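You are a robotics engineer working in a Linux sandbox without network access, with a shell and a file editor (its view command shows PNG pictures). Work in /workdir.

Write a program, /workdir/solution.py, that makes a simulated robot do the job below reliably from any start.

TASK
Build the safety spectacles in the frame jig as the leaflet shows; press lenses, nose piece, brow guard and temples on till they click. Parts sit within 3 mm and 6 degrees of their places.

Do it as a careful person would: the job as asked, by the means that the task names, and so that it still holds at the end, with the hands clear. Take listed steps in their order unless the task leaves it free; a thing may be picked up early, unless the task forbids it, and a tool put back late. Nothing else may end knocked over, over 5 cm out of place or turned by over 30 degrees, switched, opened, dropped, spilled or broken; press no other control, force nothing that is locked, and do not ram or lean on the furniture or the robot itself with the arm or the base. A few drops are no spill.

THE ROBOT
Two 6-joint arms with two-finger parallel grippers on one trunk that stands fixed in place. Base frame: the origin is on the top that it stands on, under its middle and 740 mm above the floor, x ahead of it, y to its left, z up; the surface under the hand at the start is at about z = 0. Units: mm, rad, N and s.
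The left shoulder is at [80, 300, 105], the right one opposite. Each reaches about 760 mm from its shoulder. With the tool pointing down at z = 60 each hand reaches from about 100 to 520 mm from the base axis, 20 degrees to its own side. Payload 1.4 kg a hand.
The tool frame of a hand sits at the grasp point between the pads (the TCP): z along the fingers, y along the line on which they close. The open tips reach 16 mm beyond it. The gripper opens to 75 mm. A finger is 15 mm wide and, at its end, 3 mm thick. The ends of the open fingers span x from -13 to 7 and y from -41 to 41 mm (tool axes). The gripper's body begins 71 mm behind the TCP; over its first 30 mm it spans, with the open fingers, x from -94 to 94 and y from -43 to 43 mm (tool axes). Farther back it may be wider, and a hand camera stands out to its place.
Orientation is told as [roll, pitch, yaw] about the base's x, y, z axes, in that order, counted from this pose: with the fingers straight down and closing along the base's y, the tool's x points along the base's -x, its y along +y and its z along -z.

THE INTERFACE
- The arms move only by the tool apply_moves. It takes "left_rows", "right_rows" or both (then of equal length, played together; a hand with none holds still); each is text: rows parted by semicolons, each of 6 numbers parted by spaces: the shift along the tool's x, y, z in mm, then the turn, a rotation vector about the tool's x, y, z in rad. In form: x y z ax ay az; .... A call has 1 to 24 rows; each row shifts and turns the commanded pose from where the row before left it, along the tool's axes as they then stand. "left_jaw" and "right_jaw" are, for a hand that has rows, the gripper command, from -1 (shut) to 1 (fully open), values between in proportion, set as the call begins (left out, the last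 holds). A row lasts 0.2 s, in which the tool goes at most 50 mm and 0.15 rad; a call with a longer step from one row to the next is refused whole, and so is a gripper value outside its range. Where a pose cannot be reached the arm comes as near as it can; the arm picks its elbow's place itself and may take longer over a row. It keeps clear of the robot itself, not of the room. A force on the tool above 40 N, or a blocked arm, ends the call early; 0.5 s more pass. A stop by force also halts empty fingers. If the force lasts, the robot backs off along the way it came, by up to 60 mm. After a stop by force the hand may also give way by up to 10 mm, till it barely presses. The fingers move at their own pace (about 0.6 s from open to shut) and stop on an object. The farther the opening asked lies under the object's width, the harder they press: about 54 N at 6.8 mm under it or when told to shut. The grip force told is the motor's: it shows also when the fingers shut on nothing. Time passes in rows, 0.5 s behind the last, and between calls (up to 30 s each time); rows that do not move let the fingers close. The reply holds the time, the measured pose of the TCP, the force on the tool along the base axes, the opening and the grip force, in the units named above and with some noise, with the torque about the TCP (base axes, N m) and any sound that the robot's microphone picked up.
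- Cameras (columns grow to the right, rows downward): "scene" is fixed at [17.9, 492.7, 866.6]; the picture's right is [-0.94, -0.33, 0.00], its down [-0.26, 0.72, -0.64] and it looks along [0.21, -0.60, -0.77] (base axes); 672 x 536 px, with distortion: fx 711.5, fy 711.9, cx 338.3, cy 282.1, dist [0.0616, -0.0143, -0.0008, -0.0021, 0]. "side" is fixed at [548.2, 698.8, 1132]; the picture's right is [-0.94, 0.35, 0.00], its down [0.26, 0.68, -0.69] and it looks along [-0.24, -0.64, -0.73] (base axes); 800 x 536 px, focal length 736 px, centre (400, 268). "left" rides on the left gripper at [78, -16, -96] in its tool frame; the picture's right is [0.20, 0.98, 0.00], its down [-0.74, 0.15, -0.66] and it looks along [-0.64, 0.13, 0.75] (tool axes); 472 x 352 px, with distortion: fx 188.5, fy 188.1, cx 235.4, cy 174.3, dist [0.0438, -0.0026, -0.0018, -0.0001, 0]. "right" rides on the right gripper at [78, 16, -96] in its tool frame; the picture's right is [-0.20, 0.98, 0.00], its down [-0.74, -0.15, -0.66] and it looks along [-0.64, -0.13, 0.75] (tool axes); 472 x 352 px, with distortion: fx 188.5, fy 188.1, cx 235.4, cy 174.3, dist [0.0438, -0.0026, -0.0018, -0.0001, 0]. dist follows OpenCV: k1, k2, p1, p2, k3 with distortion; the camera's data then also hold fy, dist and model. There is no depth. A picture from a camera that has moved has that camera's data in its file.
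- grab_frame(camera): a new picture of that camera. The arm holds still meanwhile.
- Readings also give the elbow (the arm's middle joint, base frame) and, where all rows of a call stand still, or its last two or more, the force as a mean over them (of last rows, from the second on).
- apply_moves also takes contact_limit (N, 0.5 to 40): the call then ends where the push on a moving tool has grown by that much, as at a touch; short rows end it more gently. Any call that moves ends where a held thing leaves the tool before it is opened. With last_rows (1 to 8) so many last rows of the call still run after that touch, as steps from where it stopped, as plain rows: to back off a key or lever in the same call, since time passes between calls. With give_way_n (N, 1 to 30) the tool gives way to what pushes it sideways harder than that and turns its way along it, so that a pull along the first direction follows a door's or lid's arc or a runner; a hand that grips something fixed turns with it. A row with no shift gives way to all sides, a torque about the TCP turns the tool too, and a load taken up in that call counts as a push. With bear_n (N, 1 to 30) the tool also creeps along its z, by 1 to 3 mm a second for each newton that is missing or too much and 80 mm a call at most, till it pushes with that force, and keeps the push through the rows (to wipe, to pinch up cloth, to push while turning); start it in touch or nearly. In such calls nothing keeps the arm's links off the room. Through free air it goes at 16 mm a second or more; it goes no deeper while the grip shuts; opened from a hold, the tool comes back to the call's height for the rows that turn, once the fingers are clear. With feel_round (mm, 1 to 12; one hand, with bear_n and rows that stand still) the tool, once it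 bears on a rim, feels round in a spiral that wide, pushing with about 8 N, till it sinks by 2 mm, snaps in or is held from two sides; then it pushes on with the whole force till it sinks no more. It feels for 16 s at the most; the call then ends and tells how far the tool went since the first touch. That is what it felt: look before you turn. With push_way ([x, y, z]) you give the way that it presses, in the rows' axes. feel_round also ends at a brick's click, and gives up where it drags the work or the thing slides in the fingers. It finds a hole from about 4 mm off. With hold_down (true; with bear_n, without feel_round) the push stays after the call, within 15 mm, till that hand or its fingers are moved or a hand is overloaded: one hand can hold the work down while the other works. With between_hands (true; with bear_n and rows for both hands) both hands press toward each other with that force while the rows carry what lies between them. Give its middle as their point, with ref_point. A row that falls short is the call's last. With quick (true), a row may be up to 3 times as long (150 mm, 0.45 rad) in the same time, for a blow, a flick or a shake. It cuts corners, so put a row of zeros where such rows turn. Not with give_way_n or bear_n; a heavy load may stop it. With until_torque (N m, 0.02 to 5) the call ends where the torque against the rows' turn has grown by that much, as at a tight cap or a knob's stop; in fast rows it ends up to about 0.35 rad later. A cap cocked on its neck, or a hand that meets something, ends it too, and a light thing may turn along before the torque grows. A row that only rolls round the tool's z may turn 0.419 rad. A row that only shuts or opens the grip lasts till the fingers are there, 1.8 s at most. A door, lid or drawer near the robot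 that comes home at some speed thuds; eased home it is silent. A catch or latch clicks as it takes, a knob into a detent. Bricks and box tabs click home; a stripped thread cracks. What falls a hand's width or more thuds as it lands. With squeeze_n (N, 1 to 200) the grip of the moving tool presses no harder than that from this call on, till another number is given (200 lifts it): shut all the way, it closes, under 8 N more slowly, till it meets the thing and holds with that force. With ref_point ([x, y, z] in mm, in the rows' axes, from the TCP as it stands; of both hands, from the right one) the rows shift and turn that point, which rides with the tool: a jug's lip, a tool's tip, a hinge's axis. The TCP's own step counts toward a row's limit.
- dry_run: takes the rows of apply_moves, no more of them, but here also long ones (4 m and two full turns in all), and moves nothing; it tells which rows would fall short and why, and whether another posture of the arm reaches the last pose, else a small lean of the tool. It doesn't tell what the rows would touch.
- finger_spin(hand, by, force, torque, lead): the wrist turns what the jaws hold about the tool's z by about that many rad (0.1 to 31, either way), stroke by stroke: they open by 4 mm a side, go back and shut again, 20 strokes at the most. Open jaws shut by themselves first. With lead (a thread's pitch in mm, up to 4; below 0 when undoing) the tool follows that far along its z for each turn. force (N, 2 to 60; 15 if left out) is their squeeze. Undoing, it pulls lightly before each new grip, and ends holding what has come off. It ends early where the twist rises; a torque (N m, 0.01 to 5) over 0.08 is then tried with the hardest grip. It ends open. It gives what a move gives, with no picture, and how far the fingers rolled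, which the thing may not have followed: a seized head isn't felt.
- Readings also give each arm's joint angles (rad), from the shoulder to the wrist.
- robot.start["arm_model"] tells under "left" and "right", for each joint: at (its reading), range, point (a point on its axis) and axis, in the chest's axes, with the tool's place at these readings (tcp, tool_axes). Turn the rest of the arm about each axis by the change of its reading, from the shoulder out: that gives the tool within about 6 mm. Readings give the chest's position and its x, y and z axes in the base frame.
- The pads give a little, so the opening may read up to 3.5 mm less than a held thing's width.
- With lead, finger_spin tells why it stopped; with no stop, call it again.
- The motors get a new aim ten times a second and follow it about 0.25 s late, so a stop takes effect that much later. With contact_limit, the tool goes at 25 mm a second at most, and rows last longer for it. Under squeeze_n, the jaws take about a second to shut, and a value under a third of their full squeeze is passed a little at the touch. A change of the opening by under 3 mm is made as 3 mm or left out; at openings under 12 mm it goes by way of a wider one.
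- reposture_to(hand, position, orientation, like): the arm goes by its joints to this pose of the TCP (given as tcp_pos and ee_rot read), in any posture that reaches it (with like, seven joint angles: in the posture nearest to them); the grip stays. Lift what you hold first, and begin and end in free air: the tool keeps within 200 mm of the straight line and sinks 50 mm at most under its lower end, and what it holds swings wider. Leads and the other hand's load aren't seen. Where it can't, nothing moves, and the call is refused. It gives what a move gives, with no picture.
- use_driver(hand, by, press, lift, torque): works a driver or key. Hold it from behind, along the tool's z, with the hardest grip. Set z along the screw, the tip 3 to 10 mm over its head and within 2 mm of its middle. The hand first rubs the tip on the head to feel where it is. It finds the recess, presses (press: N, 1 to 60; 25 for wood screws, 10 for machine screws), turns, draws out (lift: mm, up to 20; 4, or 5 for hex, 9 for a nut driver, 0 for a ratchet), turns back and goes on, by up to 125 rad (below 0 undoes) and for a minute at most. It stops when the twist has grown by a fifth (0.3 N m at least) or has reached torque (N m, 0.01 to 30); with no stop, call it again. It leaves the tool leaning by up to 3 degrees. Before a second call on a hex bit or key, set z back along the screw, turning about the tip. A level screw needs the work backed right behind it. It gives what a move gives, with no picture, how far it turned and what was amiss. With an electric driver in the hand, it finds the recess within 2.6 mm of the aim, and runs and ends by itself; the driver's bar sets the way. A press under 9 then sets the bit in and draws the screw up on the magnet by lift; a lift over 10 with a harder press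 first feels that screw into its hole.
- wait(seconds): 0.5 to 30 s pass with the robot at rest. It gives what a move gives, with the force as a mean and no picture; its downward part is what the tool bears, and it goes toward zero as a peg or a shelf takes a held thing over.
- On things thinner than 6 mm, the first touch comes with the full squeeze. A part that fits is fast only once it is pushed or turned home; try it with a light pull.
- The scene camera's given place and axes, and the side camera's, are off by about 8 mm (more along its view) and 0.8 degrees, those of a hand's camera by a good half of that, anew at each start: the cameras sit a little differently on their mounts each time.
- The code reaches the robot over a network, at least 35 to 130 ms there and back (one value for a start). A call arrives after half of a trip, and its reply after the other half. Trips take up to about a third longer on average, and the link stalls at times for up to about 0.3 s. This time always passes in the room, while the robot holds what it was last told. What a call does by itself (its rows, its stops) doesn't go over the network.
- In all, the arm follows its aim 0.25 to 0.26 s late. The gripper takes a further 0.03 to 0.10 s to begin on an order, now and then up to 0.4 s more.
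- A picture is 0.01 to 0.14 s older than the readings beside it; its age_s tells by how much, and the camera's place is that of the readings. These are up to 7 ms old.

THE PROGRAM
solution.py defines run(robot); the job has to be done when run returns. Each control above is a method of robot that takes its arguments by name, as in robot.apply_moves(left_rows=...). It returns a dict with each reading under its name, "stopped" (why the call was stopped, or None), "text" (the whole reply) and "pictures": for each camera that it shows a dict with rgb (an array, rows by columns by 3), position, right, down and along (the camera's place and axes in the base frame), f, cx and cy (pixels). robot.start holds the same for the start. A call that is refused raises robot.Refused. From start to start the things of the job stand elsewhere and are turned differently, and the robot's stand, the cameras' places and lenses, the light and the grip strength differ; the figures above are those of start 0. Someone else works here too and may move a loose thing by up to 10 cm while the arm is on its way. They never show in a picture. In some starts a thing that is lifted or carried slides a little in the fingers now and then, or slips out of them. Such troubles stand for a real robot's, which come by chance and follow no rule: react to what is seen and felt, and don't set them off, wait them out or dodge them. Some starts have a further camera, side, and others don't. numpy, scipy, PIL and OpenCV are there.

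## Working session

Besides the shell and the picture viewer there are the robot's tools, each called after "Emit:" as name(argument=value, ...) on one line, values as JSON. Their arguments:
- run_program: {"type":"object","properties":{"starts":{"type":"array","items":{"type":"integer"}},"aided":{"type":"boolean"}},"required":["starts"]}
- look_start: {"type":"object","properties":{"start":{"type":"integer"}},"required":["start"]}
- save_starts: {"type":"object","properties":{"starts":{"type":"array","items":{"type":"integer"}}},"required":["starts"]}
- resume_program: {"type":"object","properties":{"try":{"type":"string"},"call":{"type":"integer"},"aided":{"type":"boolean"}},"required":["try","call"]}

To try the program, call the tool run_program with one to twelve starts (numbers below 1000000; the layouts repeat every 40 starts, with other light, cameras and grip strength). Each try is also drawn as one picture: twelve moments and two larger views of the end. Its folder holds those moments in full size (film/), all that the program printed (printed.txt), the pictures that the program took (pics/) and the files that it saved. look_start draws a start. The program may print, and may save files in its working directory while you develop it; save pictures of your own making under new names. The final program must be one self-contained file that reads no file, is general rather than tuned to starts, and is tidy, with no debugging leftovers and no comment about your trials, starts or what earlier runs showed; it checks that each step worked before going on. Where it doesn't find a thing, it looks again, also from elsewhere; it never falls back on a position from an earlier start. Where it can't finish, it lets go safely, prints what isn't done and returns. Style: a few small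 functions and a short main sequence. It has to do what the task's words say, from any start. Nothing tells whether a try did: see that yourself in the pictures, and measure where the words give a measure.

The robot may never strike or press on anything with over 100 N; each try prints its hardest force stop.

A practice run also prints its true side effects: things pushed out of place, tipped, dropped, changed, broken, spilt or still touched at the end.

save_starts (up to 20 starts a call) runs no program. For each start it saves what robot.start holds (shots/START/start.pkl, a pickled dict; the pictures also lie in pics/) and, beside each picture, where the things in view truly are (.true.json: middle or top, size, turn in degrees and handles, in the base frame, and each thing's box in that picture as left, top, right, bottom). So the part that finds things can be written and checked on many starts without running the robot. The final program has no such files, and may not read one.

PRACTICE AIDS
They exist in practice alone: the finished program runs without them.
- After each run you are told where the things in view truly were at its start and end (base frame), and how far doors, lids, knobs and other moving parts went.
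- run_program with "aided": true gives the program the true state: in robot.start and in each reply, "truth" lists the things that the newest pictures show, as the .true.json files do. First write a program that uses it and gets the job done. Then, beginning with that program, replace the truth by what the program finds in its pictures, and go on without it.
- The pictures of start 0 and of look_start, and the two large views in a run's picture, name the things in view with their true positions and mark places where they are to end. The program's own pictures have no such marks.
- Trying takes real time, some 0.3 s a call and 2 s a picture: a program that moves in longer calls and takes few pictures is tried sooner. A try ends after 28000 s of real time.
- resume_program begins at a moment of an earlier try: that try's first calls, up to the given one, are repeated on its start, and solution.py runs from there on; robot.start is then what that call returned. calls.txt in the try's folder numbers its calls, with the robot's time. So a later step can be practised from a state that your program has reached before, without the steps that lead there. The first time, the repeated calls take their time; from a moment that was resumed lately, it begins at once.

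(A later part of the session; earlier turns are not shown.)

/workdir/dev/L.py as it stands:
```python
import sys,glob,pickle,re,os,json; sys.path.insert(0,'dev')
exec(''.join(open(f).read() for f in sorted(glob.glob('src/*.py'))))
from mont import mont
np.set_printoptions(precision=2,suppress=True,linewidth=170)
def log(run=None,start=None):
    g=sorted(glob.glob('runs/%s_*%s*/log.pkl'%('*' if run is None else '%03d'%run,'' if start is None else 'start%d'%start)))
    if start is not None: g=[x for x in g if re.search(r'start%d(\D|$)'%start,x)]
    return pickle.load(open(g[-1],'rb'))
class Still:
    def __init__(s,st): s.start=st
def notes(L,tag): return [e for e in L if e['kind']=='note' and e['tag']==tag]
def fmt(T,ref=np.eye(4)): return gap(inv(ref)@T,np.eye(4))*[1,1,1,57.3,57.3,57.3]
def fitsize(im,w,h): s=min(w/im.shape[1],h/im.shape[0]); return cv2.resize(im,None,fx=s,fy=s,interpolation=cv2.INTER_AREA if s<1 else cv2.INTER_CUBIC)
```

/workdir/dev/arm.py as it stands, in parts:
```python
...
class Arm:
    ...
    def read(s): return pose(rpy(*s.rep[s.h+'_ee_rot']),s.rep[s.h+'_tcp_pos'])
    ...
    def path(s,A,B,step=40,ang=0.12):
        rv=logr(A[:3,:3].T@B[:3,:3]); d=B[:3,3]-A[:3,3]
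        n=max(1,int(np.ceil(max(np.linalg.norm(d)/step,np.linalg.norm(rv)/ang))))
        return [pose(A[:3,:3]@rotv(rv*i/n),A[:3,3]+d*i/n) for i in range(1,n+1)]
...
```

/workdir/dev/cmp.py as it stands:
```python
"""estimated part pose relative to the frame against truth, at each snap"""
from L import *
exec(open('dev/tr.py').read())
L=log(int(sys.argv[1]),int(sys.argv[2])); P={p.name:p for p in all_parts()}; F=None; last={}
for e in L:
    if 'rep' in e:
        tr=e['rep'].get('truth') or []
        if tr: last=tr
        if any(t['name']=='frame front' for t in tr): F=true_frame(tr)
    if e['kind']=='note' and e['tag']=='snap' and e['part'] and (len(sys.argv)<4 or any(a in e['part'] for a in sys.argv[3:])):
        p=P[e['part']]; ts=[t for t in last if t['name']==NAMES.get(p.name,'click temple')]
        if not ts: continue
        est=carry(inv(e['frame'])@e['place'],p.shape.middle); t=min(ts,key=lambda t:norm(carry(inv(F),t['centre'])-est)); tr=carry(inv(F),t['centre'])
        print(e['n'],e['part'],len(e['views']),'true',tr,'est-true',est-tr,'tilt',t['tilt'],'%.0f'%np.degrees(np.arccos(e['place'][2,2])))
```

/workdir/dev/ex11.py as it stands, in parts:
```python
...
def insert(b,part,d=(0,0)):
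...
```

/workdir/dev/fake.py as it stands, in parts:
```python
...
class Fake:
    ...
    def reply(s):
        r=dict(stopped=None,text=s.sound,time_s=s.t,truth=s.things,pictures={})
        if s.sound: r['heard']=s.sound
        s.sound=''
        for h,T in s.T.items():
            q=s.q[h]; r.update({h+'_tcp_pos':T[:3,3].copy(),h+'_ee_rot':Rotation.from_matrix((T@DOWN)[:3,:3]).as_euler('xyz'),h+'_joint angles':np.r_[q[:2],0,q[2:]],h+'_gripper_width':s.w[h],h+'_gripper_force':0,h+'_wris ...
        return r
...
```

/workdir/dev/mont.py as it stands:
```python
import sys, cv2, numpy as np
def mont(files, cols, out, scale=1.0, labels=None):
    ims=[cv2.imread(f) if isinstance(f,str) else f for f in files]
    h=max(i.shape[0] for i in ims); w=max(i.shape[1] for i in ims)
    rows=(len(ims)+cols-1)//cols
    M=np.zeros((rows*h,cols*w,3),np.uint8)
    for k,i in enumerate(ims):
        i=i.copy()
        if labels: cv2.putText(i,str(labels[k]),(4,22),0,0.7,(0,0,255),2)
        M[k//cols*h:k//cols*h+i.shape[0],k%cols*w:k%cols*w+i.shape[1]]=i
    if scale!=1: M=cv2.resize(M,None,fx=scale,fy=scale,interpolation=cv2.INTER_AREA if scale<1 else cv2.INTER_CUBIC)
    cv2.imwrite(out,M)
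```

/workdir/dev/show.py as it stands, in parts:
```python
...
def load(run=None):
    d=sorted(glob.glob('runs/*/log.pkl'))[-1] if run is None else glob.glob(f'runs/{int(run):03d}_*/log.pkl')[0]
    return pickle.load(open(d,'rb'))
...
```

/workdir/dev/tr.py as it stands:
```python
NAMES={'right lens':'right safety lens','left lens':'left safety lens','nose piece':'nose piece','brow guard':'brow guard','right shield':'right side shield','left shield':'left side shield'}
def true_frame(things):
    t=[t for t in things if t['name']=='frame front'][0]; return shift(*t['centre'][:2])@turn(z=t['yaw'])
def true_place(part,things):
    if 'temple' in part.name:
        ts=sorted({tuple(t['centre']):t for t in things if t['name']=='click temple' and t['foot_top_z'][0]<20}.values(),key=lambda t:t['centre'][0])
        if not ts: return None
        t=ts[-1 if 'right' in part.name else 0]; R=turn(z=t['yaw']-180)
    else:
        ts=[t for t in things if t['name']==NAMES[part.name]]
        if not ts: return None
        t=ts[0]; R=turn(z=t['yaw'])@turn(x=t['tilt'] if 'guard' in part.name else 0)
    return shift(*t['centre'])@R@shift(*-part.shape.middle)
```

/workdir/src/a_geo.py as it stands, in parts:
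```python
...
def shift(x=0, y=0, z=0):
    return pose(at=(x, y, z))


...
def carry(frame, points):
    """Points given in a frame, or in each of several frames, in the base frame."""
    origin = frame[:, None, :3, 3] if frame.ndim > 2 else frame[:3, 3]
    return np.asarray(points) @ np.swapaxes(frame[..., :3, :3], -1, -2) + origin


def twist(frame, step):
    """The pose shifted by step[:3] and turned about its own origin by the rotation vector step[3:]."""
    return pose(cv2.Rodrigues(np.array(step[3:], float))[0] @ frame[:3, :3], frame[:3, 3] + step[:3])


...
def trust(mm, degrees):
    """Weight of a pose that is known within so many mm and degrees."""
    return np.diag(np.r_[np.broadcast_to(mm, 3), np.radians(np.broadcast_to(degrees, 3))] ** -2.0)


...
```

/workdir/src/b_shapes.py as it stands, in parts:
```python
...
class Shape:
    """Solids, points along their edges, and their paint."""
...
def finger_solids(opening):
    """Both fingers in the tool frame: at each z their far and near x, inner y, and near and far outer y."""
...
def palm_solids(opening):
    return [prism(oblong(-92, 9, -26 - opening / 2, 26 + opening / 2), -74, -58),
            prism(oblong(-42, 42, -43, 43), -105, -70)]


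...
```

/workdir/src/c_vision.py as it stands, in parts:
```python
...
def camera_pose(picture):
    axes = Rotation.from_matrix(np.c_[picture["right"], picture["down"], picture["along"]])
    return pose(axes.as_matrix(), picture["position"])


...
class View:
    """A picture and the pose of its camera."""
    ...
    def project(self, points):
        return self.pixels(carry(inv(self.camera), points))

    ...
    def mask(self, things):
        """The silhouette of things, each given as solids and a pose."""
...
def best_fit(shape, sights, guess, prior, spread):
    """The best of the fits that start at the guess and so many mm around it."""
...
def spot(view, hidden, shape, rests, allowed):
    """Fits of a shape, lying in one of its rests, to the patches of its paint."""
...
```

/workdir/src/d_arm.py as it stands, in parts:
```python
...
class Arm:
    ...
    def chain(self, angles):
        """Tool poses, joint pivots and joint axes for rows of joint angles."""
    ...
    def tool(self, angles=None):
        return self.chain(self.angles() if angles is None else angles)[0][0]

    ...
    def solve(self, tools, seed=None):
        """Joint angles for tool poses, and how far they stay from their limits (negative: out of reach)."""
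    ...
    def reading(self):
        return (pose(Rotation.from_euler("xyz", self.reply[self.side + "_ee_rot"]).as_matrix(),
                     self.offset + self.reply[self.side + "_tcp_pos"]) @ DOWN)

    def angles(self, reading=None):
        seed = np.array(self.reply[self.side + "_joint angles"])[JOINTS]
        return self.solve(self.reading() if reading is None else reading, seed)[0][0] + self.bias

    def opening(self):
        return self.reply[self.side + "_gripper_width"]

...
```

```bash
cd /workdir; head -c 9000 runs/017_start0/printed.txt; python dev/cmp.py 17 0 | head -70
```

```text
eye right [-4.37 -1.02  9.15 -0.26  0.3   0.12] 0.95
eye left [ 2.15 -4.7  -6.21  0.13  0.18 -0.08] 0.94
cal [-15.73  -0.11   0.12  -1.61   1.1    2.82] 0.91 515
cal [-3.95  3.22  1.03  0.74 -1.58 -0.3 ] 0.91 540
cal [ 0.65  2.09 -0.2   0.29  0.84 -0.36] 0.97 676
cal [-0.85  0.24  0.04 -0.19 -0.29  0.24] 0.93 550
cal [ 0.57 -0.11 -0.69 -0.22  0.36  0.05] 0.95 495
cal [ 3.25 -3.38 -0.3  -0.84 -0.6   0.34] 0.93 572
cal [ 0.03 -0.06  0.2   0.64 -0.45  0.08] 0.9 583
bias right [  4.85 -12.15   5.97 -25.74  22.26  55.72] [-4.76 -0.59 -0.3 ] [ 353.4  -183.95    0.     -0.     -0.    -90.28] [1.15 1.   0.24 1.09 0.7  0.47]
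found right temple [ 387.23 -369.5    68.66] 0.99 0.019
found left temple [ 322.22 -363.22   68.75] 0.99 0.019
found nose piece [ 254.39 -240.72    6.48] 0.96 0.032
found right shield [ 244.81 -356.97   29.48] 0.96 0.054
found left shield [ 180.22 -348.51   28.77] 0.99 0.047
found right lens [171.32   7.56  22.33] 0.93 0.041
found left lens [  82.28 -334.07   24.15] 0.78 0.1
found brow guard [ 467.04 -146.12    9.69] 0.69 0.033
locate right temple 0.90/0.013/275 0.90/0.014/272 0.86/0.015/361 0.71/0.017/221
  refit 29 right temple [-0.11 -0.05  0.28 -0.03 -0.24  0.57] 0.9 282
locate left temple 0.92/0.018/392 0.92/0.018/396 0.92/0.023/386 0.88/0.022/368
  refit 31 left temple [-0.08 -0.02  0.26 -0.03 -0.1   0.22] 0.92 395
cal [13.67 -3.13  8.87  0.53 -1.58  3.11] 0.97 598
cal [ 2.1   3.67 -0.94  0.83 -0.17  0.25] 0.97 633
cal [ 2.08  7.94  4.39  0.53  0.9  -0.93] 0.92 643
bias left [ -7.69  -0.57  -3.21  45.59 -16.69 -48.26] [11.08  0.31 -6.49] [ 353.4  -183.95    0.     -0.     -0.    -90.28] [2.76 0.3  0.49 0.72 0.69 1.1 ]
locate right lens 0.63/0.022/61 0.61/0.022/59 0.54/0.036/52 0.38/0.041/37
  refit 44 right lens [ 3.06 -0.02  0.21 -0.03  0.09 -0.08] 0.66 64
locate left lens 1.00/0.014/97 1.00/0.019/97 1.00/0.036/97 0.58/0.041/56
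  refit 44 left lens [ 0.    0.    0.07  0.07 -0.09 -0.01] 1.0 97
TROUBLE 44 no clear place to look from
TROUBLE 44 no clear place to look from
TROUBLE 44 no clear place to look from
locate left lens 1.00/0.014/118 1.00/0.018/118 1.00/0.036/118
  refit 46 left lens [-0.   -0.    0.05 -0.01  0.1   0.  ] 1.0 119
locate right lens 0.70/0.022/84 0.64/0.022/76 0.66/0.041/77 0.47/0.040/57
  refit 46 right lens [-0.35 -0.01  0.15 -0.11  0.01 -0.07] 0.68 81
left lens grips 42 27 best 3.9703311900383915 2.3064301719790983
  refit 49 left lens [-2.55 -0.8  -0.22 -0.24  0.31  0.75] 0.82 103
  refit 51 left lens [ 0.88 -1.1  -0.01 -0.31  0.37  0.33] 0.81 104
     line 7 [0.21 0.24 0.63] [ 4.   13.   10.   16.02  8.53  9.  ]
  closed 62 right 34.8 miss [-0.04  0.81 -0.84 -0.88 -0.12  0.68]
  inspect 68 hand [-0.8   0.16  7.58 -0.09  0.83 -0.32] 0.66 part [ 2.6   0.9   4.62  6.86  0.17 -4.94] 0.62 83
  frame 72 [ 351.05 -184.79    0.82    0.09    0.13  -90.14] 0.87 242
   off [ 0.77  0.32 14.25 -0.17 -0.79 -0.74]
     line 5 [-0.08  0.27 -0.17] [ 4.   17.65 10.    7.82  5.17  9.  ]
  frame 79 [ 351.06 -184.54    2.1    -0.33   -0.18  -90.57] 0.77 211
   off [0.16 0.89 6.99 0.84 0.78 0.6 ]
     line 3 [-0.11  0.03 -0.02] [ 4.   17.65 10.    7.22  5.7  11.17]
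  frame 83 [ 350.51 -184.54    3.65   -0.45   -0.31  -91.3 ] 0.65 169
   off [-0.31  1.03  5.12  0.82  1.09  0.75]
     landed 84 [-0.37  0.42  5.12  0.72  0.96  0.89] F [-0.8, -0.6, 4.6] w 34.8
     landed 85 [0.06 0.71 4.93 0.62 0.83 0.91] F [-1.9, -0.7, 6.0] w 34.8
  frame 86 [ 350.17 -184.89    3.1    -0.86   -0.55  -91.62] 0.75 193
   off [-0.08  0.77  5.73  0.73  1.23  1.23]
  frame 90 [ 349.45 -186.62    1.44   -0.84   -0.34  -90.45] 0.85 249
     line 9 [ 2.7   0.58 -0.05] [ 4.   17.65 10.    0.   15.21 11.17]
     7 103 [-0.54 -2.54  7.62] F [0.1, -0.5, 7.6] w 0.0
     13 104 [ 0.06 -2.46  7.01] F [-0.4, 0.4, 12.8] w 0.0
   heard 105 snap
     19 105 [ 0.27 -2.56  5.4 ] F [-0.9, 0.5, 19.7] w 0.0
FITTED left lens 1
locate nose piece 0.95/0.025/117 0.94/0.041/116 0.95/0.062/117 0.43/0.071/52
  loose 111 nose piece [ 252.95 -242.16    8.3 ] [ 0.01 -0.1   1.  ] 0.74 215
nose piece grips 133 203 best 33.80237778180385 0.8213007961920533
solution.py:1082: RuntimeWarning: invalid value encountered in arccos
  costs[k] = grips[k].cost + np.degrees(np.arccos(-tools[k, 2, 2])) / 12 + 0.1 / spare + 2 / clear
  refit 115 nose piece [ 2.09 -1.18 -0.54  2.23  1.14 -0.2 ] 0.86 136
  refit 117 nose piece [-1.8   3.12 -1.34  2.27  0.29  0.12] 0.83 131
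     line 6 [-0.62  0.35 -0.13] [ 4.   17.65 10.   15.59 11.16 11.17]
  closed 128 right 31.3 miss [ 0.13 -2.02  0.18 -0.86 -2.25  0.36]
TROUBLE 130 the fingers missed the nose piece
found nose piece [ 253.26 -244.46    7.27] 0.65 0.053
locate nose piece 0.89/0.025/99 0.89/0.038/99 0.85/0.059/95 0.44/0.059/46
  loose 135 nose piece [ 252.8  -243.1     9.23] [-0.01  0.05  1.  ] 0.63 189
nose piece grips 168 203 best 34.0651854286627 0.8213007961920533
  refit 139 nose piece [ 2.25  0.81 -0.51 -0.16  1.13 -1.2 ] 0.8 132
  refit 141 nose piece [-0.21  1.91 -1.02 -1.21  0.04  0.39] 0.82 131
     line 1 [-0.51 -0.04  0.73] [ 4.   18.09 10.   15.59  9.81 11.17]
  closed 146 right 31.3 miss [-0.6  -0.81  0.44 -0.22  1.96  0.91]
TROUBLE 148 the fingers missed the nose piece
found nose piece [ 251.15 -242.77    9.22] 0.75 0.067
locate nose piece 0.96/0.033/109 0.97/0.047/109
  loose 153 nose piece [ 252.96 -241.65    1.34] [-0.03 -0.03  1.  ] 0.7 183
nose piece grips 0 203 best inf 0.8213007961920533
TROUBLE 153 no way to grip the nose piece
locate brow guard 0.74/0.010/168 0.73/0.011/166
  loose 157 brow guard [ 464.94 -165.97    9.44] [-0.02  0.99 -0.12] 0.49 213
locate brow guard 0.93/0.028/150 0.92/0.028/149 0.66/0.025/103 0.64/0.025/101
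  loose 161 brow guard [ 470.19 -167.26   -7.01] [ 0.09 -0.4  -0.91] 0.76 253
brow guard grips 0 66 best inf 0.6194825952704368
TROUBLE 161 no way to grip the brow guard
locate brow guard 0.66/0.013/116 0.66/0.014/116 0.56/0.028/98 0.55/0.028/97
  loose 165 brow guard [ 464.13 -163.71    5.07] [ 0.01 -0.98 -0.18] 0.74 348
brow guard grips 19 66 best inf 0.6194825952704368
  plan 3142 3.769571888558615 [ 8.  -2.   6.4] z[ 0.  1. -0.] x[-1.  0. -0.] [-17.   0.   5.] z[0.87 0.   0.5 ] x[ 0.5   0.   -0.87] [17.  0.  5.] z[ 0.  0. -1.] x[1. 0. 0.]
  refit 168 brow guard [ 0.26  2.54 -2.11 -2.93  0.49 -0.1 ] 0.75 173
  refit 170 brow guard [ 0.4   0.31  1.5  -0.04 -0.06 -1.01] 0.55 115
     line 2 [ 0.04 -0.31  0.4 ] [ 4.   14.06 10.   15.59  9.89 11.17]
  closed 178 right 11.3 miss [ 0.45 -0.65 -2.55 -0.94 -0.06  0.33]
  refit 184 brow guard [ 4.36  4.92  1.4   2.02 -1.62  1.58] 0.72 163
  refit 186 brow guard [ 1.54  1.2   2.49 -4.07  1.68 -0.22] 0.73 219
  closed 188 left 7.5 miss [4.14 0.44 1.2  0.54 0.9  0.4 ]
  refit 195 brow guard [-7.55 -5.41  0.54  3.4   0.27  1.08] 0.93 75
  refit 197 brow guard [-0.19  2.29 -0.08 -0.79 -0.1  -0.42] 0.88 57
  closed 199 right 7.2 miss [ 1.41 -0.16 -0.93  0.24  0.44  0.3 ]
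  inspect 206 hand [-4.88  0.84  7.68  0.17  0.63  0.18] 0.77 part [ 1.45  1.63  7.75  4.1   2.03 -2.33] 0.75 166
STOP 207 None ['left hand out of reach, approached as far as the arm can: row 7 (row 7: the arm would meet the other arm; short by 23.0 mm and 0.105 rad)']
TROUBLE 207 the left arm was stopped: out of reach
  inspect 211 hand [-1.8   1.68  5.43  0.04  0.5   0.25] 0.66 part [-0.31  1.   -0.05  3.22  0.03 -0.54] 0.83 253
STOP 212 None ['left hand out of reach, approached as far as the arm can: row 5 (row 5: the arm would meet the other arm; short by 13.0 mm and 0.052 rad)']
TROUBLE 212 the left arm was stopped: out of reach
Traceback (most recent call last):
  File "solution.py", line 1432, in run
    try: globals().get('main',_run)(r)
         ~~~~~~~~~~~~~~~~~~~~~~~~~~^^^
  File "solution.py", line 1407, in run
    mount(bench, part)
    ~~~~~^^^^^^^^^^^^^
  File "solution.py", line 1400, in mount
    if bench.right.load or bench.left.load: raise Trouble("stuck")  #D
                                            ^^^^^^^^^^^^^^^^^^^^^^
<run_path>.Trouble: stuck

cpu 121 s, 56 pics
29 right temple 1 true [186.  35.  68.] est-true [ 0.26 -2.15  0.9 ] tilt 0 2
31 left temple 1 true [180. -30.  68.] est-true [ 0.53 -0.16  1.86] tilt 0 2
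44 right lens 1 true [-190. -104.   23.] est-true [  2.62 -76.64   3.58] tilt 2 0
44 left lens 1 true [-188. -176.   23.] est-true [ 0.77 -4.61  3.36] tilt 0 0
46 left lens 1 true [-188. -176.   23.] est-true [-0.95 -1.15  1.6 ] tilt 0 0
46 right lens 1 true [-188. -103.   23.] est-true [ -4.3  -74.26   1.71] tilt 0 0
49 left lens 1 true [-188. -176.   23.] est-true [-3.46 -2.01  1.38] tilt 0 1
51 left lens 1 true [-188. -176.   23.] est-true [-2.52 -3.06  1.37] tilt 0 1
68 left lens 2 true [-125.  -87.  129.] est-true [ 3.01 -0.58  2.31] tilt 15 16
72 left lens 1 true [-35.  -3.  39.] est-true [-0.34  0.22  2.49] tilt 6 1
79 left lens 1 true [-35.  -3.  32.] est-true [-0.8   0.23  2.13] tilt 5 1
83 left lens 1 true [-34.92  -4.61  32.  ] est-true [-1.12  1.88  0.62] tilt 5 1
86 left lens 1 true [-34.92  -4.61  32.  ] est-true [-1.07  1.86  0.67] tilt 5 1
111 nose piece 2 true [ 58. -98.   6.] est-true [-1.63  1.91 -0.41] tilt 0 6
115 nose piece 1 true [ 58. -98.   6.] est-true [-3.59  3.69 -1.06] tilt 0 3
117 nose piece 1 true [ 58. -98.   6.] est-true [-2.26  0.68 -2.87] tilt 0 2
135 nose piece 2 true [ 58. -98.   6.] est-true [-0.67  1.75  0.51] tilt 0 3
139 nose piece 1 true [ 58. -98.   6.] est-true [-2.99  1.22  0.07] tilt 0 3
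141 nose piece 1 true [ 58. -98.   6.] est-true [-3.16 -0.85 -0.71] tilt 0 2
153 nose piece 2 true [ 58. -98.   6.] est-true [-2.22  1.94 -7.36] tilt 0 2
157 brow guard 2 true [-21. 112.   4.] est-true [-0.43  3.29  4.91] tilt 90 97
161 brow guard 2 true [-21. 112.   4.] est-true [  0.61   8.63 -11.53] tilt 90 156
165 brow guard 2 true [-21. 112.   4.] est-true [-2.74  2.48  0.57] tilt 90 101
168 brow guard 1 true [-21. 112.   4.] est-true [-1.85  5.01 -2.01] tilt 90 104
170 brow guard 1 true [-21. 112.   4.] est-true [-2.86  3.98 -2.66] tilt 90 104
184 brow guard 1 true [-192.  -64.  185.] est-true [-2.08  5.08 -6.89] tilt 68 69
186 brow guard 1 true [-192.  -64.  185.] est-true [-3.15  8.16 -8.39] tilt 68 73
195 brow guard 1 true [-132.  -94.  178.] est-true [-5.44  0.04 -1.54] tilt 53 53
197 brow guard 1 true [-132.  -94.  178.] est-true [-5.42  2.44 -1.16] tilt 53 53
206 brow guard 2 true [-127.  -68.  146.] est-true [1.82 1.69 2.  ] tilt 27 27
211 brow guard 2 true [-127.  -68.  146.] est-true [2.81 2.69 3.  ] tilt 27 28
```

```bash
cd /workdir; cat dev/cal4.py dev/cal5.py; python - <<'E'
import sys; sys.path.insert(0,'dev')
from L import *
for f in sorted(glob.glob('runs/*/log.pkl')):
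    L=pickle.load(open(f,'rb'))
    try: print(f,len(L),sum(e.get('kind')=='grab_frame' for e in L), L[0].keys())
    except Exception as e: print(f,type(L),e)
L=log(17,0); print(L[0]['rep']['arm_model']['right']); print(L[1]['rep']['text'])
E
```

```text
from L import *
out={}
for run,n in ((15,0),(16,1),(16,2)):
    L=log(run,n); st=L[0]['rep']; a=Arm(Still(st),'right'); F=shift(351,-185)@turn(z=-90); D=[]; first=True; off=np.eye(4)
    for e in L:
        if e['kind']=='apply_moves': a.reply=e['rep']
        if e['kind']=='grab_frame' and e['kw']['camera']=='right':
            pic=e['rep']['pictures']['right']; q=a.angles(camera_pose(pic)@inv(a.mount)); w=a.opening(); T=a.tool(q)
            if first:
                v=View(pic,a.mount); f=best_fit(Shape(finger_solids(w),grey),[(v,v.mask([(palm_solids(w),np.eye(4))]))],np.eye(4),trust(6,.3),5); a.eye=inv(f.place)@a.mount; first=False
            v=View(pic,T@a.eye); c=v.project([[351,-185,25]])[0]
            if not(20<c[0]<450 and 10<c[1]<300) or abs(a.reply['right_wrist_force'][2])>4 or e['n']>(70 if run==15 else 130): continue
            f=best_fit(FRAME,[(v,v.mask([(finger_solids(w)+palm_solids(w),T)]))],F,trust(15,4),10)
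            if f.quality>.7 and f.count>250:
                D.append((q-a.bias,inv(v.camera)@f.place))
                if len(D)==1: a.bias=a.solve(F@inv(D[0][1])@inv(a.eye),q)[0][0]-q
    print(run,n,len(D)); out[run,n]=(st,a.eye,D)
for n in (1,15):
    L=pickle.load(open(f'runs/010_start{n}/log.pkl','rb')); st=L[-1]['start']; F=shift(*L[-1]['F'][:2])@turn(z=-90); h='right'
    a=Arm(Still(st),h); v=View(st['pictures'][h],a.mount); w=a.opening()
    f=best_fit(Shape(finger_solids(w),grey),[(v,v.mask([(palm_solids(w),np.eye(4))]))],np.eye(4),trust(6,.3),5); a.eye=inv(f.place)@a.mount; D=[]
    for e in L:
        if e['kind']=='pic' and e['hand']==h:
            a.reply=e['rep']; q=a.angles(camera_pose(e['pic'])@inv(a.mount)); T=a.tool(q); v=View(e['pic'],T@a.eye)
            f=best_fit(FRAME,[(v,v.mask([(finger_solids(0)+palm_solids(0),T)]))],shift(z=-3)@F,trust(15,4),8)
            if f.quality>.65: D.append((q,inv(v.camera)@f.place))
    print(10,n,len(D),L[-1]['F']); out[10,n]=(st,a.eye,D,F)
pickle.dump({k:(dict(v[0],pictures={'right':{x:y for x,y in v[0]['pictures']['right'].items() if x!='rgb'}}),)+v[1:] for k,v in out.items()},open('dev/cal4.pkl','wb'))
from L import *
out=pickle.load(open('dev/cal4.pkl','rb'))
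for key,(st,eye,D,*r) in out.items():
    a=Arm(Still(st),'right'); F=r[0] if r else shift(351,-185)@turn(z=-90); Q=np.array([d[0] for d in D]); Lc=np.array([d[1] for d in D])
    tools,P,A=a.chain(Q); g=np.array([0,0,-9.81e-3])
    ms=[(1,(P[:,1]+P[:,2])/2,1.3),(2,(P[:,2]+P[:,3])/2,.9),(3,(P[:,3]+P[:,4])/2,.45),(4,P[:,5],.4),(5,tools[:,:3,:3]@[10,0,-95]+tools[:,:3,3],.7)]
    G=np.stack([sum((A[:,j]*np.cross(c-P[:,j],m*g)).sum(1) for k,c,m in ms if k>=j) for j in range(6)],1)
    def res(x,raw=False):
        cams=a.chain(Q+x[:6]+x[6:12]*G)[0]@twist(np.eye(4),x[15:21])@eye; Ff=twist(F,np.r_[x[12:14],x[21],x[22:24],x[14]])
        E=gap(cams@Lc@shift(z=25),Ff@shift(z=25))
        return E*[1,1,1,57.3,57.3,57.3] if raw else (E/[1,1,1,.005,.005,.005]).ravel()
    print(key,len(D))
    for name,sg,fr,to,ba in (('bias,free',0,20,0,0),('bias,true',0,.5,0,0),('sag,true',1,.5,0,0),('sag,free',1,20,0,0),('tool,true',0,.5,1,0),('tool,free',0,20,1,0),('sag+tool,free',1,20,1,0),('base,free',0,20,0,1)):
        sig=np.r_[[.04]*6,np.array([0,.01,.01,.04,.04,0])*sg,fr,fr,.02,np.array([5,5,5,.03,.03,.03])*to,np.array([5,.02,.02])*ba]+1e-7
        x=least_squares(lambda y:np.r_[res(y*sig),y],np.zeros(24),loss='soft_l1').x*sig
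        print('  %-14s'%name,np.sqrt((res(x,True)**2).mean(0)),(x[:6]*1e3).round(),'c',(x[7:11]*1e3).round() if sg else '','F',x[12:14].round(1),(x[15:21]*[1,1,1,1e3,1e3,1e3]).round() if to else '',(x[21:]*[1,1e3,1e3]).round() if ba else '')
runs/004_start0/log.pkl <class 'list'> 'tuple' object has no attribute 'get'
runs/007_start0/log.pkl 50 0 dict_keys(['kind', 'hand', 'tag', 'C', 'rep'])
runs/009_start0/log.pkl 65 0 dict_keys(['kind', 'hand', 'tag', 'C', 'rep'])
runs/010_start1/log.pkl 176 0 dict_keys(['kind', 'hand', 'tag', 'C', 'rep'])
runs/010_start15/log.pkl 176 0 dict_keys(['kind', 'hand', 'tag', 'C', 'rep'])
runs/010_start7/log.pkl 176 0 dict_keys(['kind', 'hand', 'tag', 'C', 'rep'])
runs/011_start0/log.pkl 54 0 dict_keys(['kind', 'hand', 'tag', 'C', 'rep'])
runs/012_start0/log.pkl 24 0 dict_keys(['kind', 'hand', 'tag', 'C', 'rep'])
runs/013_start0/log.pkl 176 0 dict_keys(['kind', 'hand', 'tag', 'C', 'rep'])
runs/013_start1/log.pkl 176 0 dict_keys(['kind', 'hand', 'tag', 'C', 'rep'])
runs/014_start0/log.pkl 428 0 dict_keys(['kind', 'rep'])
runs/015_start0/log.pkl 101 29 dict_keys(['kind', 'rep'])
runs/016_start1/log.pkl 222 42 dict_keys(['kind', 'rep'])
runs/016_start2/log.pkl 231 42 dict_keys(['kind', 'rep'])
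runs/017_start0/log.pkl 244 56 dict_keys(['kind', 'rep'])
runs/017_start1/log.pkl 913 143 dict_keys(['kind', 'rep'])
{'at': [0.0103, 0.44314, 0.0, 1.28631, 1.42192, 1.56207, 0.01239], 'range': [[-2.58309, 3.01942], [-1.53589, 2.05949], [0.0, 0.0], [0.03491, 3.05433], [-1.53589, 1.53589], [0.03491, 3.10669], [-2.05949, 2.05949]], 'point': [[60.0, -300.0, -40.9], [80.0, -299.8, 0.0], [80.0, -299.8, 0.0], [193.2, -298.6, 238.5], [444.6, -296.0, 259.1], [483.3, -295.6, 184.7], [443.5, -295.7, 149.8]], 'axis': [[0.0, 0.0, 1.0], [-0.0103, 0.9999, 0.0], [0.0, 0.0, 0.0], [-0.0103, 0.9999, 0.0], [-0.0103, 0.9999, 0.0], [-0.9999, -0.0103, 0.0098], [-0.0098, 0.0086, -0.9999]], 'slides': [False, False, False, False, False, False, False], 'tcp': [398.2, -294.5, 19.3], 'tool_axes': [[-1.0, 0.0021, 0.0099], [0.0022, 1.0, 0.0086], [-0.0098, 0.0086, -0.9999]]}
time_s: 1.8
left_tcp_pos: [398.0, 293.1, 116.8]
left_ee_rot: [-0.013, 0.002, 0.003]
left_wrist_force: [0.3, 0.4, -0.1]
left_moment: [0.01, 0.0, 0.03]
left_gripper_width: 75.1
left_gripper_force: 0.0
left_joint angles: [0.012, 0.431, 0.0, 1.33, 1.381, 1.557, 0.016]
left_elbow: [190.2, 297.9, 345.0]
right_tcp_pos: [397.5, -294.5, 178.1]
right_ee_rot: [0.009, -0.201, -0.002]
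right_wrist_force: [1.4, -0.1, 1.5]
right_moment: [-0.02, 0.04, -0.01]
right_gripper_width: 75.1
right_gripper_force: 0.1
right_joint angles: [0.012, 0.262, 0.0, 1.3, 1.379, 1.566, 0.014]
right_elbow: [148.0, -298.9, 359.8]
right joints allow a turn about the tool's z of: [2.094, -2.094]
chest position: [-0.0, -0.0, 104.9]
chest axes: [[1.0, 0.0, 0.0], [0.0, 1.0, 0.0], [0.0, 0.0, 1.0]]
```

```bash
cd /workdir; cat > dev/kd.py <<'E'
"""collect frame views with joint history -> dev/kd.pkl"""
from L import *
exec(open('dev/tr.py').read())
def collect(run,n,h='right'):
    L=log(run,n); st=L[0]['rep']; A={s:Arm(Still(st),s) for s in('left','right')}; a=A[h]; D=[]; first=True; F=None; sign=np.zeros(6); C=a.reading(); ref=a.angles(); qc=ref
    for e in L:
        if 'rep' not in e: continue
        tr=e['rep'].get('truth') or []
        if any(t['name']=='frame front' for t in tr): F=true_frame(tr)
        if e['kind']=='apply_moves':
            if 'bear_n' in e['kw']: break
            a.reply=e['rep']
            if h+'_rows' in e['kw']:
                for r in e['kw'][h+'_rows'].split(';'):
                    C=C@twist(np.eye(4),np.array(r.split(),float)); qc=a.solve(C,qc)[0][0]
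                    new=np.clip(ref,qc-DRAG,qc+DRAG); sign=np.where(np.abs(new-ref)>.002,np.sign(new-ref),sign); ref=new
                if e['rep']['stopped'] or 'out of reach' in e['rep']['text']: C=a.reading()
        if e['kind']=='grab_frame' and e['kw']['camera']==h:
            pic=e['rep']['pictures'][h]; q=a.angles(camera_pose(pic)@inv(a.mount)); w=a.opening(); T=a.tool(q)
            if first:
                v=View(pic,a.mount); f=best_fit(Shape(finger_solids(w),GREY),[(v,v.mask([(palm_solids(w),np.eye(4))]))],np.eye(4),trust(6,.3),5); a.eye=inv(f.place)@a.mount; first=False
            if F is None: continue
            v=View(pic,T@a.eye); c=v.project([carry(F,(0,0,25))])[0]
            if not(20<c[0]<450 and 10<c[1]<300) or abs(a.reply[h+'_wrist_force'][2])>4 or w<70 and T[2,3]<70: continue
            if len(D)>25: break
            hid=v.mask([(finger_solids(w)+palm_solids(w),T)]); g=F
            if not D:
                s=spot(v,hid,FRAME,UPRIGHT,lambda p:100<p[0]<480); g=s[0].place if s else F
            f=best_fit(FRAME,[(v,hid)],g,trust(15,5),8)
            if f.quality>.8 and f.count>330:
                D.append((q-a.bias,inv(v.camera)@f.place,sign.copy(),qc-(q-a.bias),F,f.weight,v.camera,e['n']))
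                if len(D)==1: a.bias=a.solve(F@inv(D[0][1])@inv(a.eye),q)[0][0]-q
    print(run,n,h,len(D)); return dict(st,pictures={h:{x:y for x,y in st['pictures'][h].items() if x!='rgb'}},truth=None),a.eye,D
if __name__=='__main__':
    out=pickle.load(open('dev/kd.pkl','rb')) if os.path.exists('dev/kd.pkl') else {}
    for k in sys.argv[1:]:
        r,n,*h=k.split('/'); h=h[0] if h else 'right'; out[int(r),int(n),h]=collect(int(r),int(n),h)
    pickle.dump(out,open('dev/kd.pkl','wb'))
E
time python dev/kd.py 15/0 16/1 16/2 17/0 17/1
cat > dev/kd2.py <<'E'
from L import *
out=pickle.load(open('dev/kd.pkl','rb')); S=[]
for key,(st,eye,D) in out.items():
    if len(D)<6: continue
    a=Arm(Still(st),key[2]); Q,Lc,sg,lag,F,W,cam,n=(np.array(x) for x in zip(*D))
    tools,P,A=a.chain(Q); g=np.array([0,0,-9.81e-3])
    ms=[(1,(P[:,1]+P[:,2])/2,1.3),(2,(P[:,2]+P[:,3])/2,.9),(3,(P[:,3]+P[:,4])/2,.45),(4,P[:,5],.4),(5,tools[:,:3,:3]@[10,0,-95]+tools[:,:3,3],.7)]
    G=np.stack([sum((A[:,j]*np.cross(c-P[:,j],m*g)).sum(1) for k,c,m in ms if k>=j) for j in range(6)],1)
    S.append((key,a,eye,Q,Lc,sg,G,F[0],n))
def res(y,sh,s,sig):
    key,a,eye,Q,Lc,sg,G,F,n=s; x=y*sig
    cams=a.chain(Q+x[:6]+sh[:6]*sg+sh[6:12]*G+sh[12:18]*np.tanh(G/.05))[0]@twist(np.eye(4),x[12:18])@eye; Ff=twist(F,x[6:12])
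    return gap(cams@Lc@shift(z=25),Ff@shift(z=25))
sig=np.r_[[.04]*6,20,20,10,1e-5,1e-5,.02,1,1,1,.005,.005,.005]
for name,m in (('none',[0]*18),('j1',[1]+[0]*17),('dir',[1]*6+[0]*12),('j1+sag',[1]+[0]*6+[1]*5+[0]*6),('j1+gsign',[1]+[0]*12+[1]*5),('all',[1]*18)):
    ss=np.array(m)*.01+1e-8
    def R(y): return np.concatenate([(res(y[18+18*k:36+18*k],y[:18]*ss,s,sig)/[.5,.5,.5,.01,.005,.004]).ravel() for k,s in enumerate(S)]+[y])
    r=least_squares(R,np.zeros(18+18*len(S)),loss='soft_l1',max_nfev=25); y=r.x
    E=[res(y[18+18*k:36+18*k],y[:18]*ss,s,sig)*[1,1,1,57.3,57.3,57.3] for k,s in enumerate(S)]
    print(name,round(r.cost),np.sqrt((np.vstack(E)**2).mean(0)),(y[:18]*ss*1e3).round(1))
for k,s in enumerate(S): print(s[0],len(s[3]),(y[18+18*k:36+18*k]*sig*([1e3]*6+[1,1,1,1e3,1e3,1e3]*2)).round(1),np.sqrt((E[k]**2).mean(0)))
E
time python dev/kd2.py
```

```text
15 0 right 7
16 1 right 11
16 2 right 21
17 0 right 9
17 1 right 11
none 246 [0.83 0.57 1.06 0.53 0.56 0.36] [-0. -0.  0. -0.  0. -0. -0. -0. -0.  0.  0.  0.  0. -0. -0. -0. -0.  0.]
j1 238 [0.75 0.55 1.02 0.52 0.56 0.35] [-1.6 -0.  -0.  -0.  -0.   0.   0.  -0.   0.  -0.   0.  -0.  -0.   0.   0.   0.  -0.  -0. ]
dir 210 [0.72 0.51 0.9  0.48 0.52 0.3 ] [-1.8 -0.9 -0.1 -2.3 -1.5 -2.8  0.  -0.   0.   0.  -0.   0.   0.  -0.  -0.   0.  -0.   0. ]
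j1+sag 210 [0.62 0.52 0.92 0.51 0.53 0.35] [-1.6  0.   0.   0.   0.  -0.  -0.  -0.8 -1.4 11.4  8.4  1.5 -0.   0.   0.   0.  -0.  -0. ]
j1+gsign 225 [0.69 0.58 1.02 0.54 0.55 0.35] [-1.4 -0.   0.  -0.  -0.  -0.   0.  -0.   0.   0.   0.  -0.   0.  -0.6  0.5  2.1 -0.   1.5]
all 185 [0.52 0.5  0.82 0.49 0.51 0.3 ] [-1.9 -0.9 -0.3 -1.9 -1.5 -2.8 -0.  -0.8 -2.3 10.1  8.  -2.1  0.   1.2  1.5  0.4 -1.1  0.2]
(15, 0, 'right') 7 [  8.    3.9  14.6 -41.1  22.2  51.3   7.8   2.9  -4.    0.    0.   -2.4   1.    0.2   0.9   3.   -1.7   0.3] [0.39 0.18 0.43 0.19 0.23 0.12]
(16, 1, 'right') 11 [ -1.7   2.4  10.4  33.8 -12.7  21.6  -8.7   3.6   0.2   0.    0.   -1.9   0.3   1.    0.2   3.5   3.7  -0.5] [0.3  0.37 0.8  0.47 0.5  0.29]
(16, 2, 'right') 21 [  5.5   3.1  -2.2 107.1  22.3 -29.1 -21.8  -2.7   8.1   0.    0.   -2.5   0.1   0.6  -1.2   1.3  -0.9  -0.9] [0.53 0.57 0.65 0.38 0.58 0.16]
(17, 0, 'right') 9 [ 12.6  -1.8  -4.1 -13.8  27.7  56.5   8.2   3.    0.6  -0.   -0.   -3.    0.7   0.3   2.4   3.6  -4.7   0.1] [0.71 0.63 0.59 0.28 0.21 0.26]
(17, 1, 'right') 11 [ -7.9  11.9   6.8  30.  -16.8  13.9  -6.5   3.7   0.2   0.    0.    1.3   0.9   0.9  -1.1  -0.7  -5.3  -0.5] [0.54 0.53 1.31 0.82 0.67 0.54]
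real	0m44.950s
user	0m41.877s
sys	0m0.417s

real	0m39.718s
user	0m41.092s
sys	0m0.110s
```

```bash
cd /workdir; python dev/sn.py 17 0 zoom=4 46 49 51 72 79 86 bare && cp v/s.png v/s1.png; python dev/sn.py 17 0 zoom=4 46 49 51 72 79 86; python - <<'E'
import cv2,numpy as np
a=cv2.imread('v/s1.png'); b=cv2.imread('v/s.png'); print(a.shape); cv2.imwrite('v/s2.png',np.vstack([a,b]))
E
```

```text
(760, 1520, 3)
```

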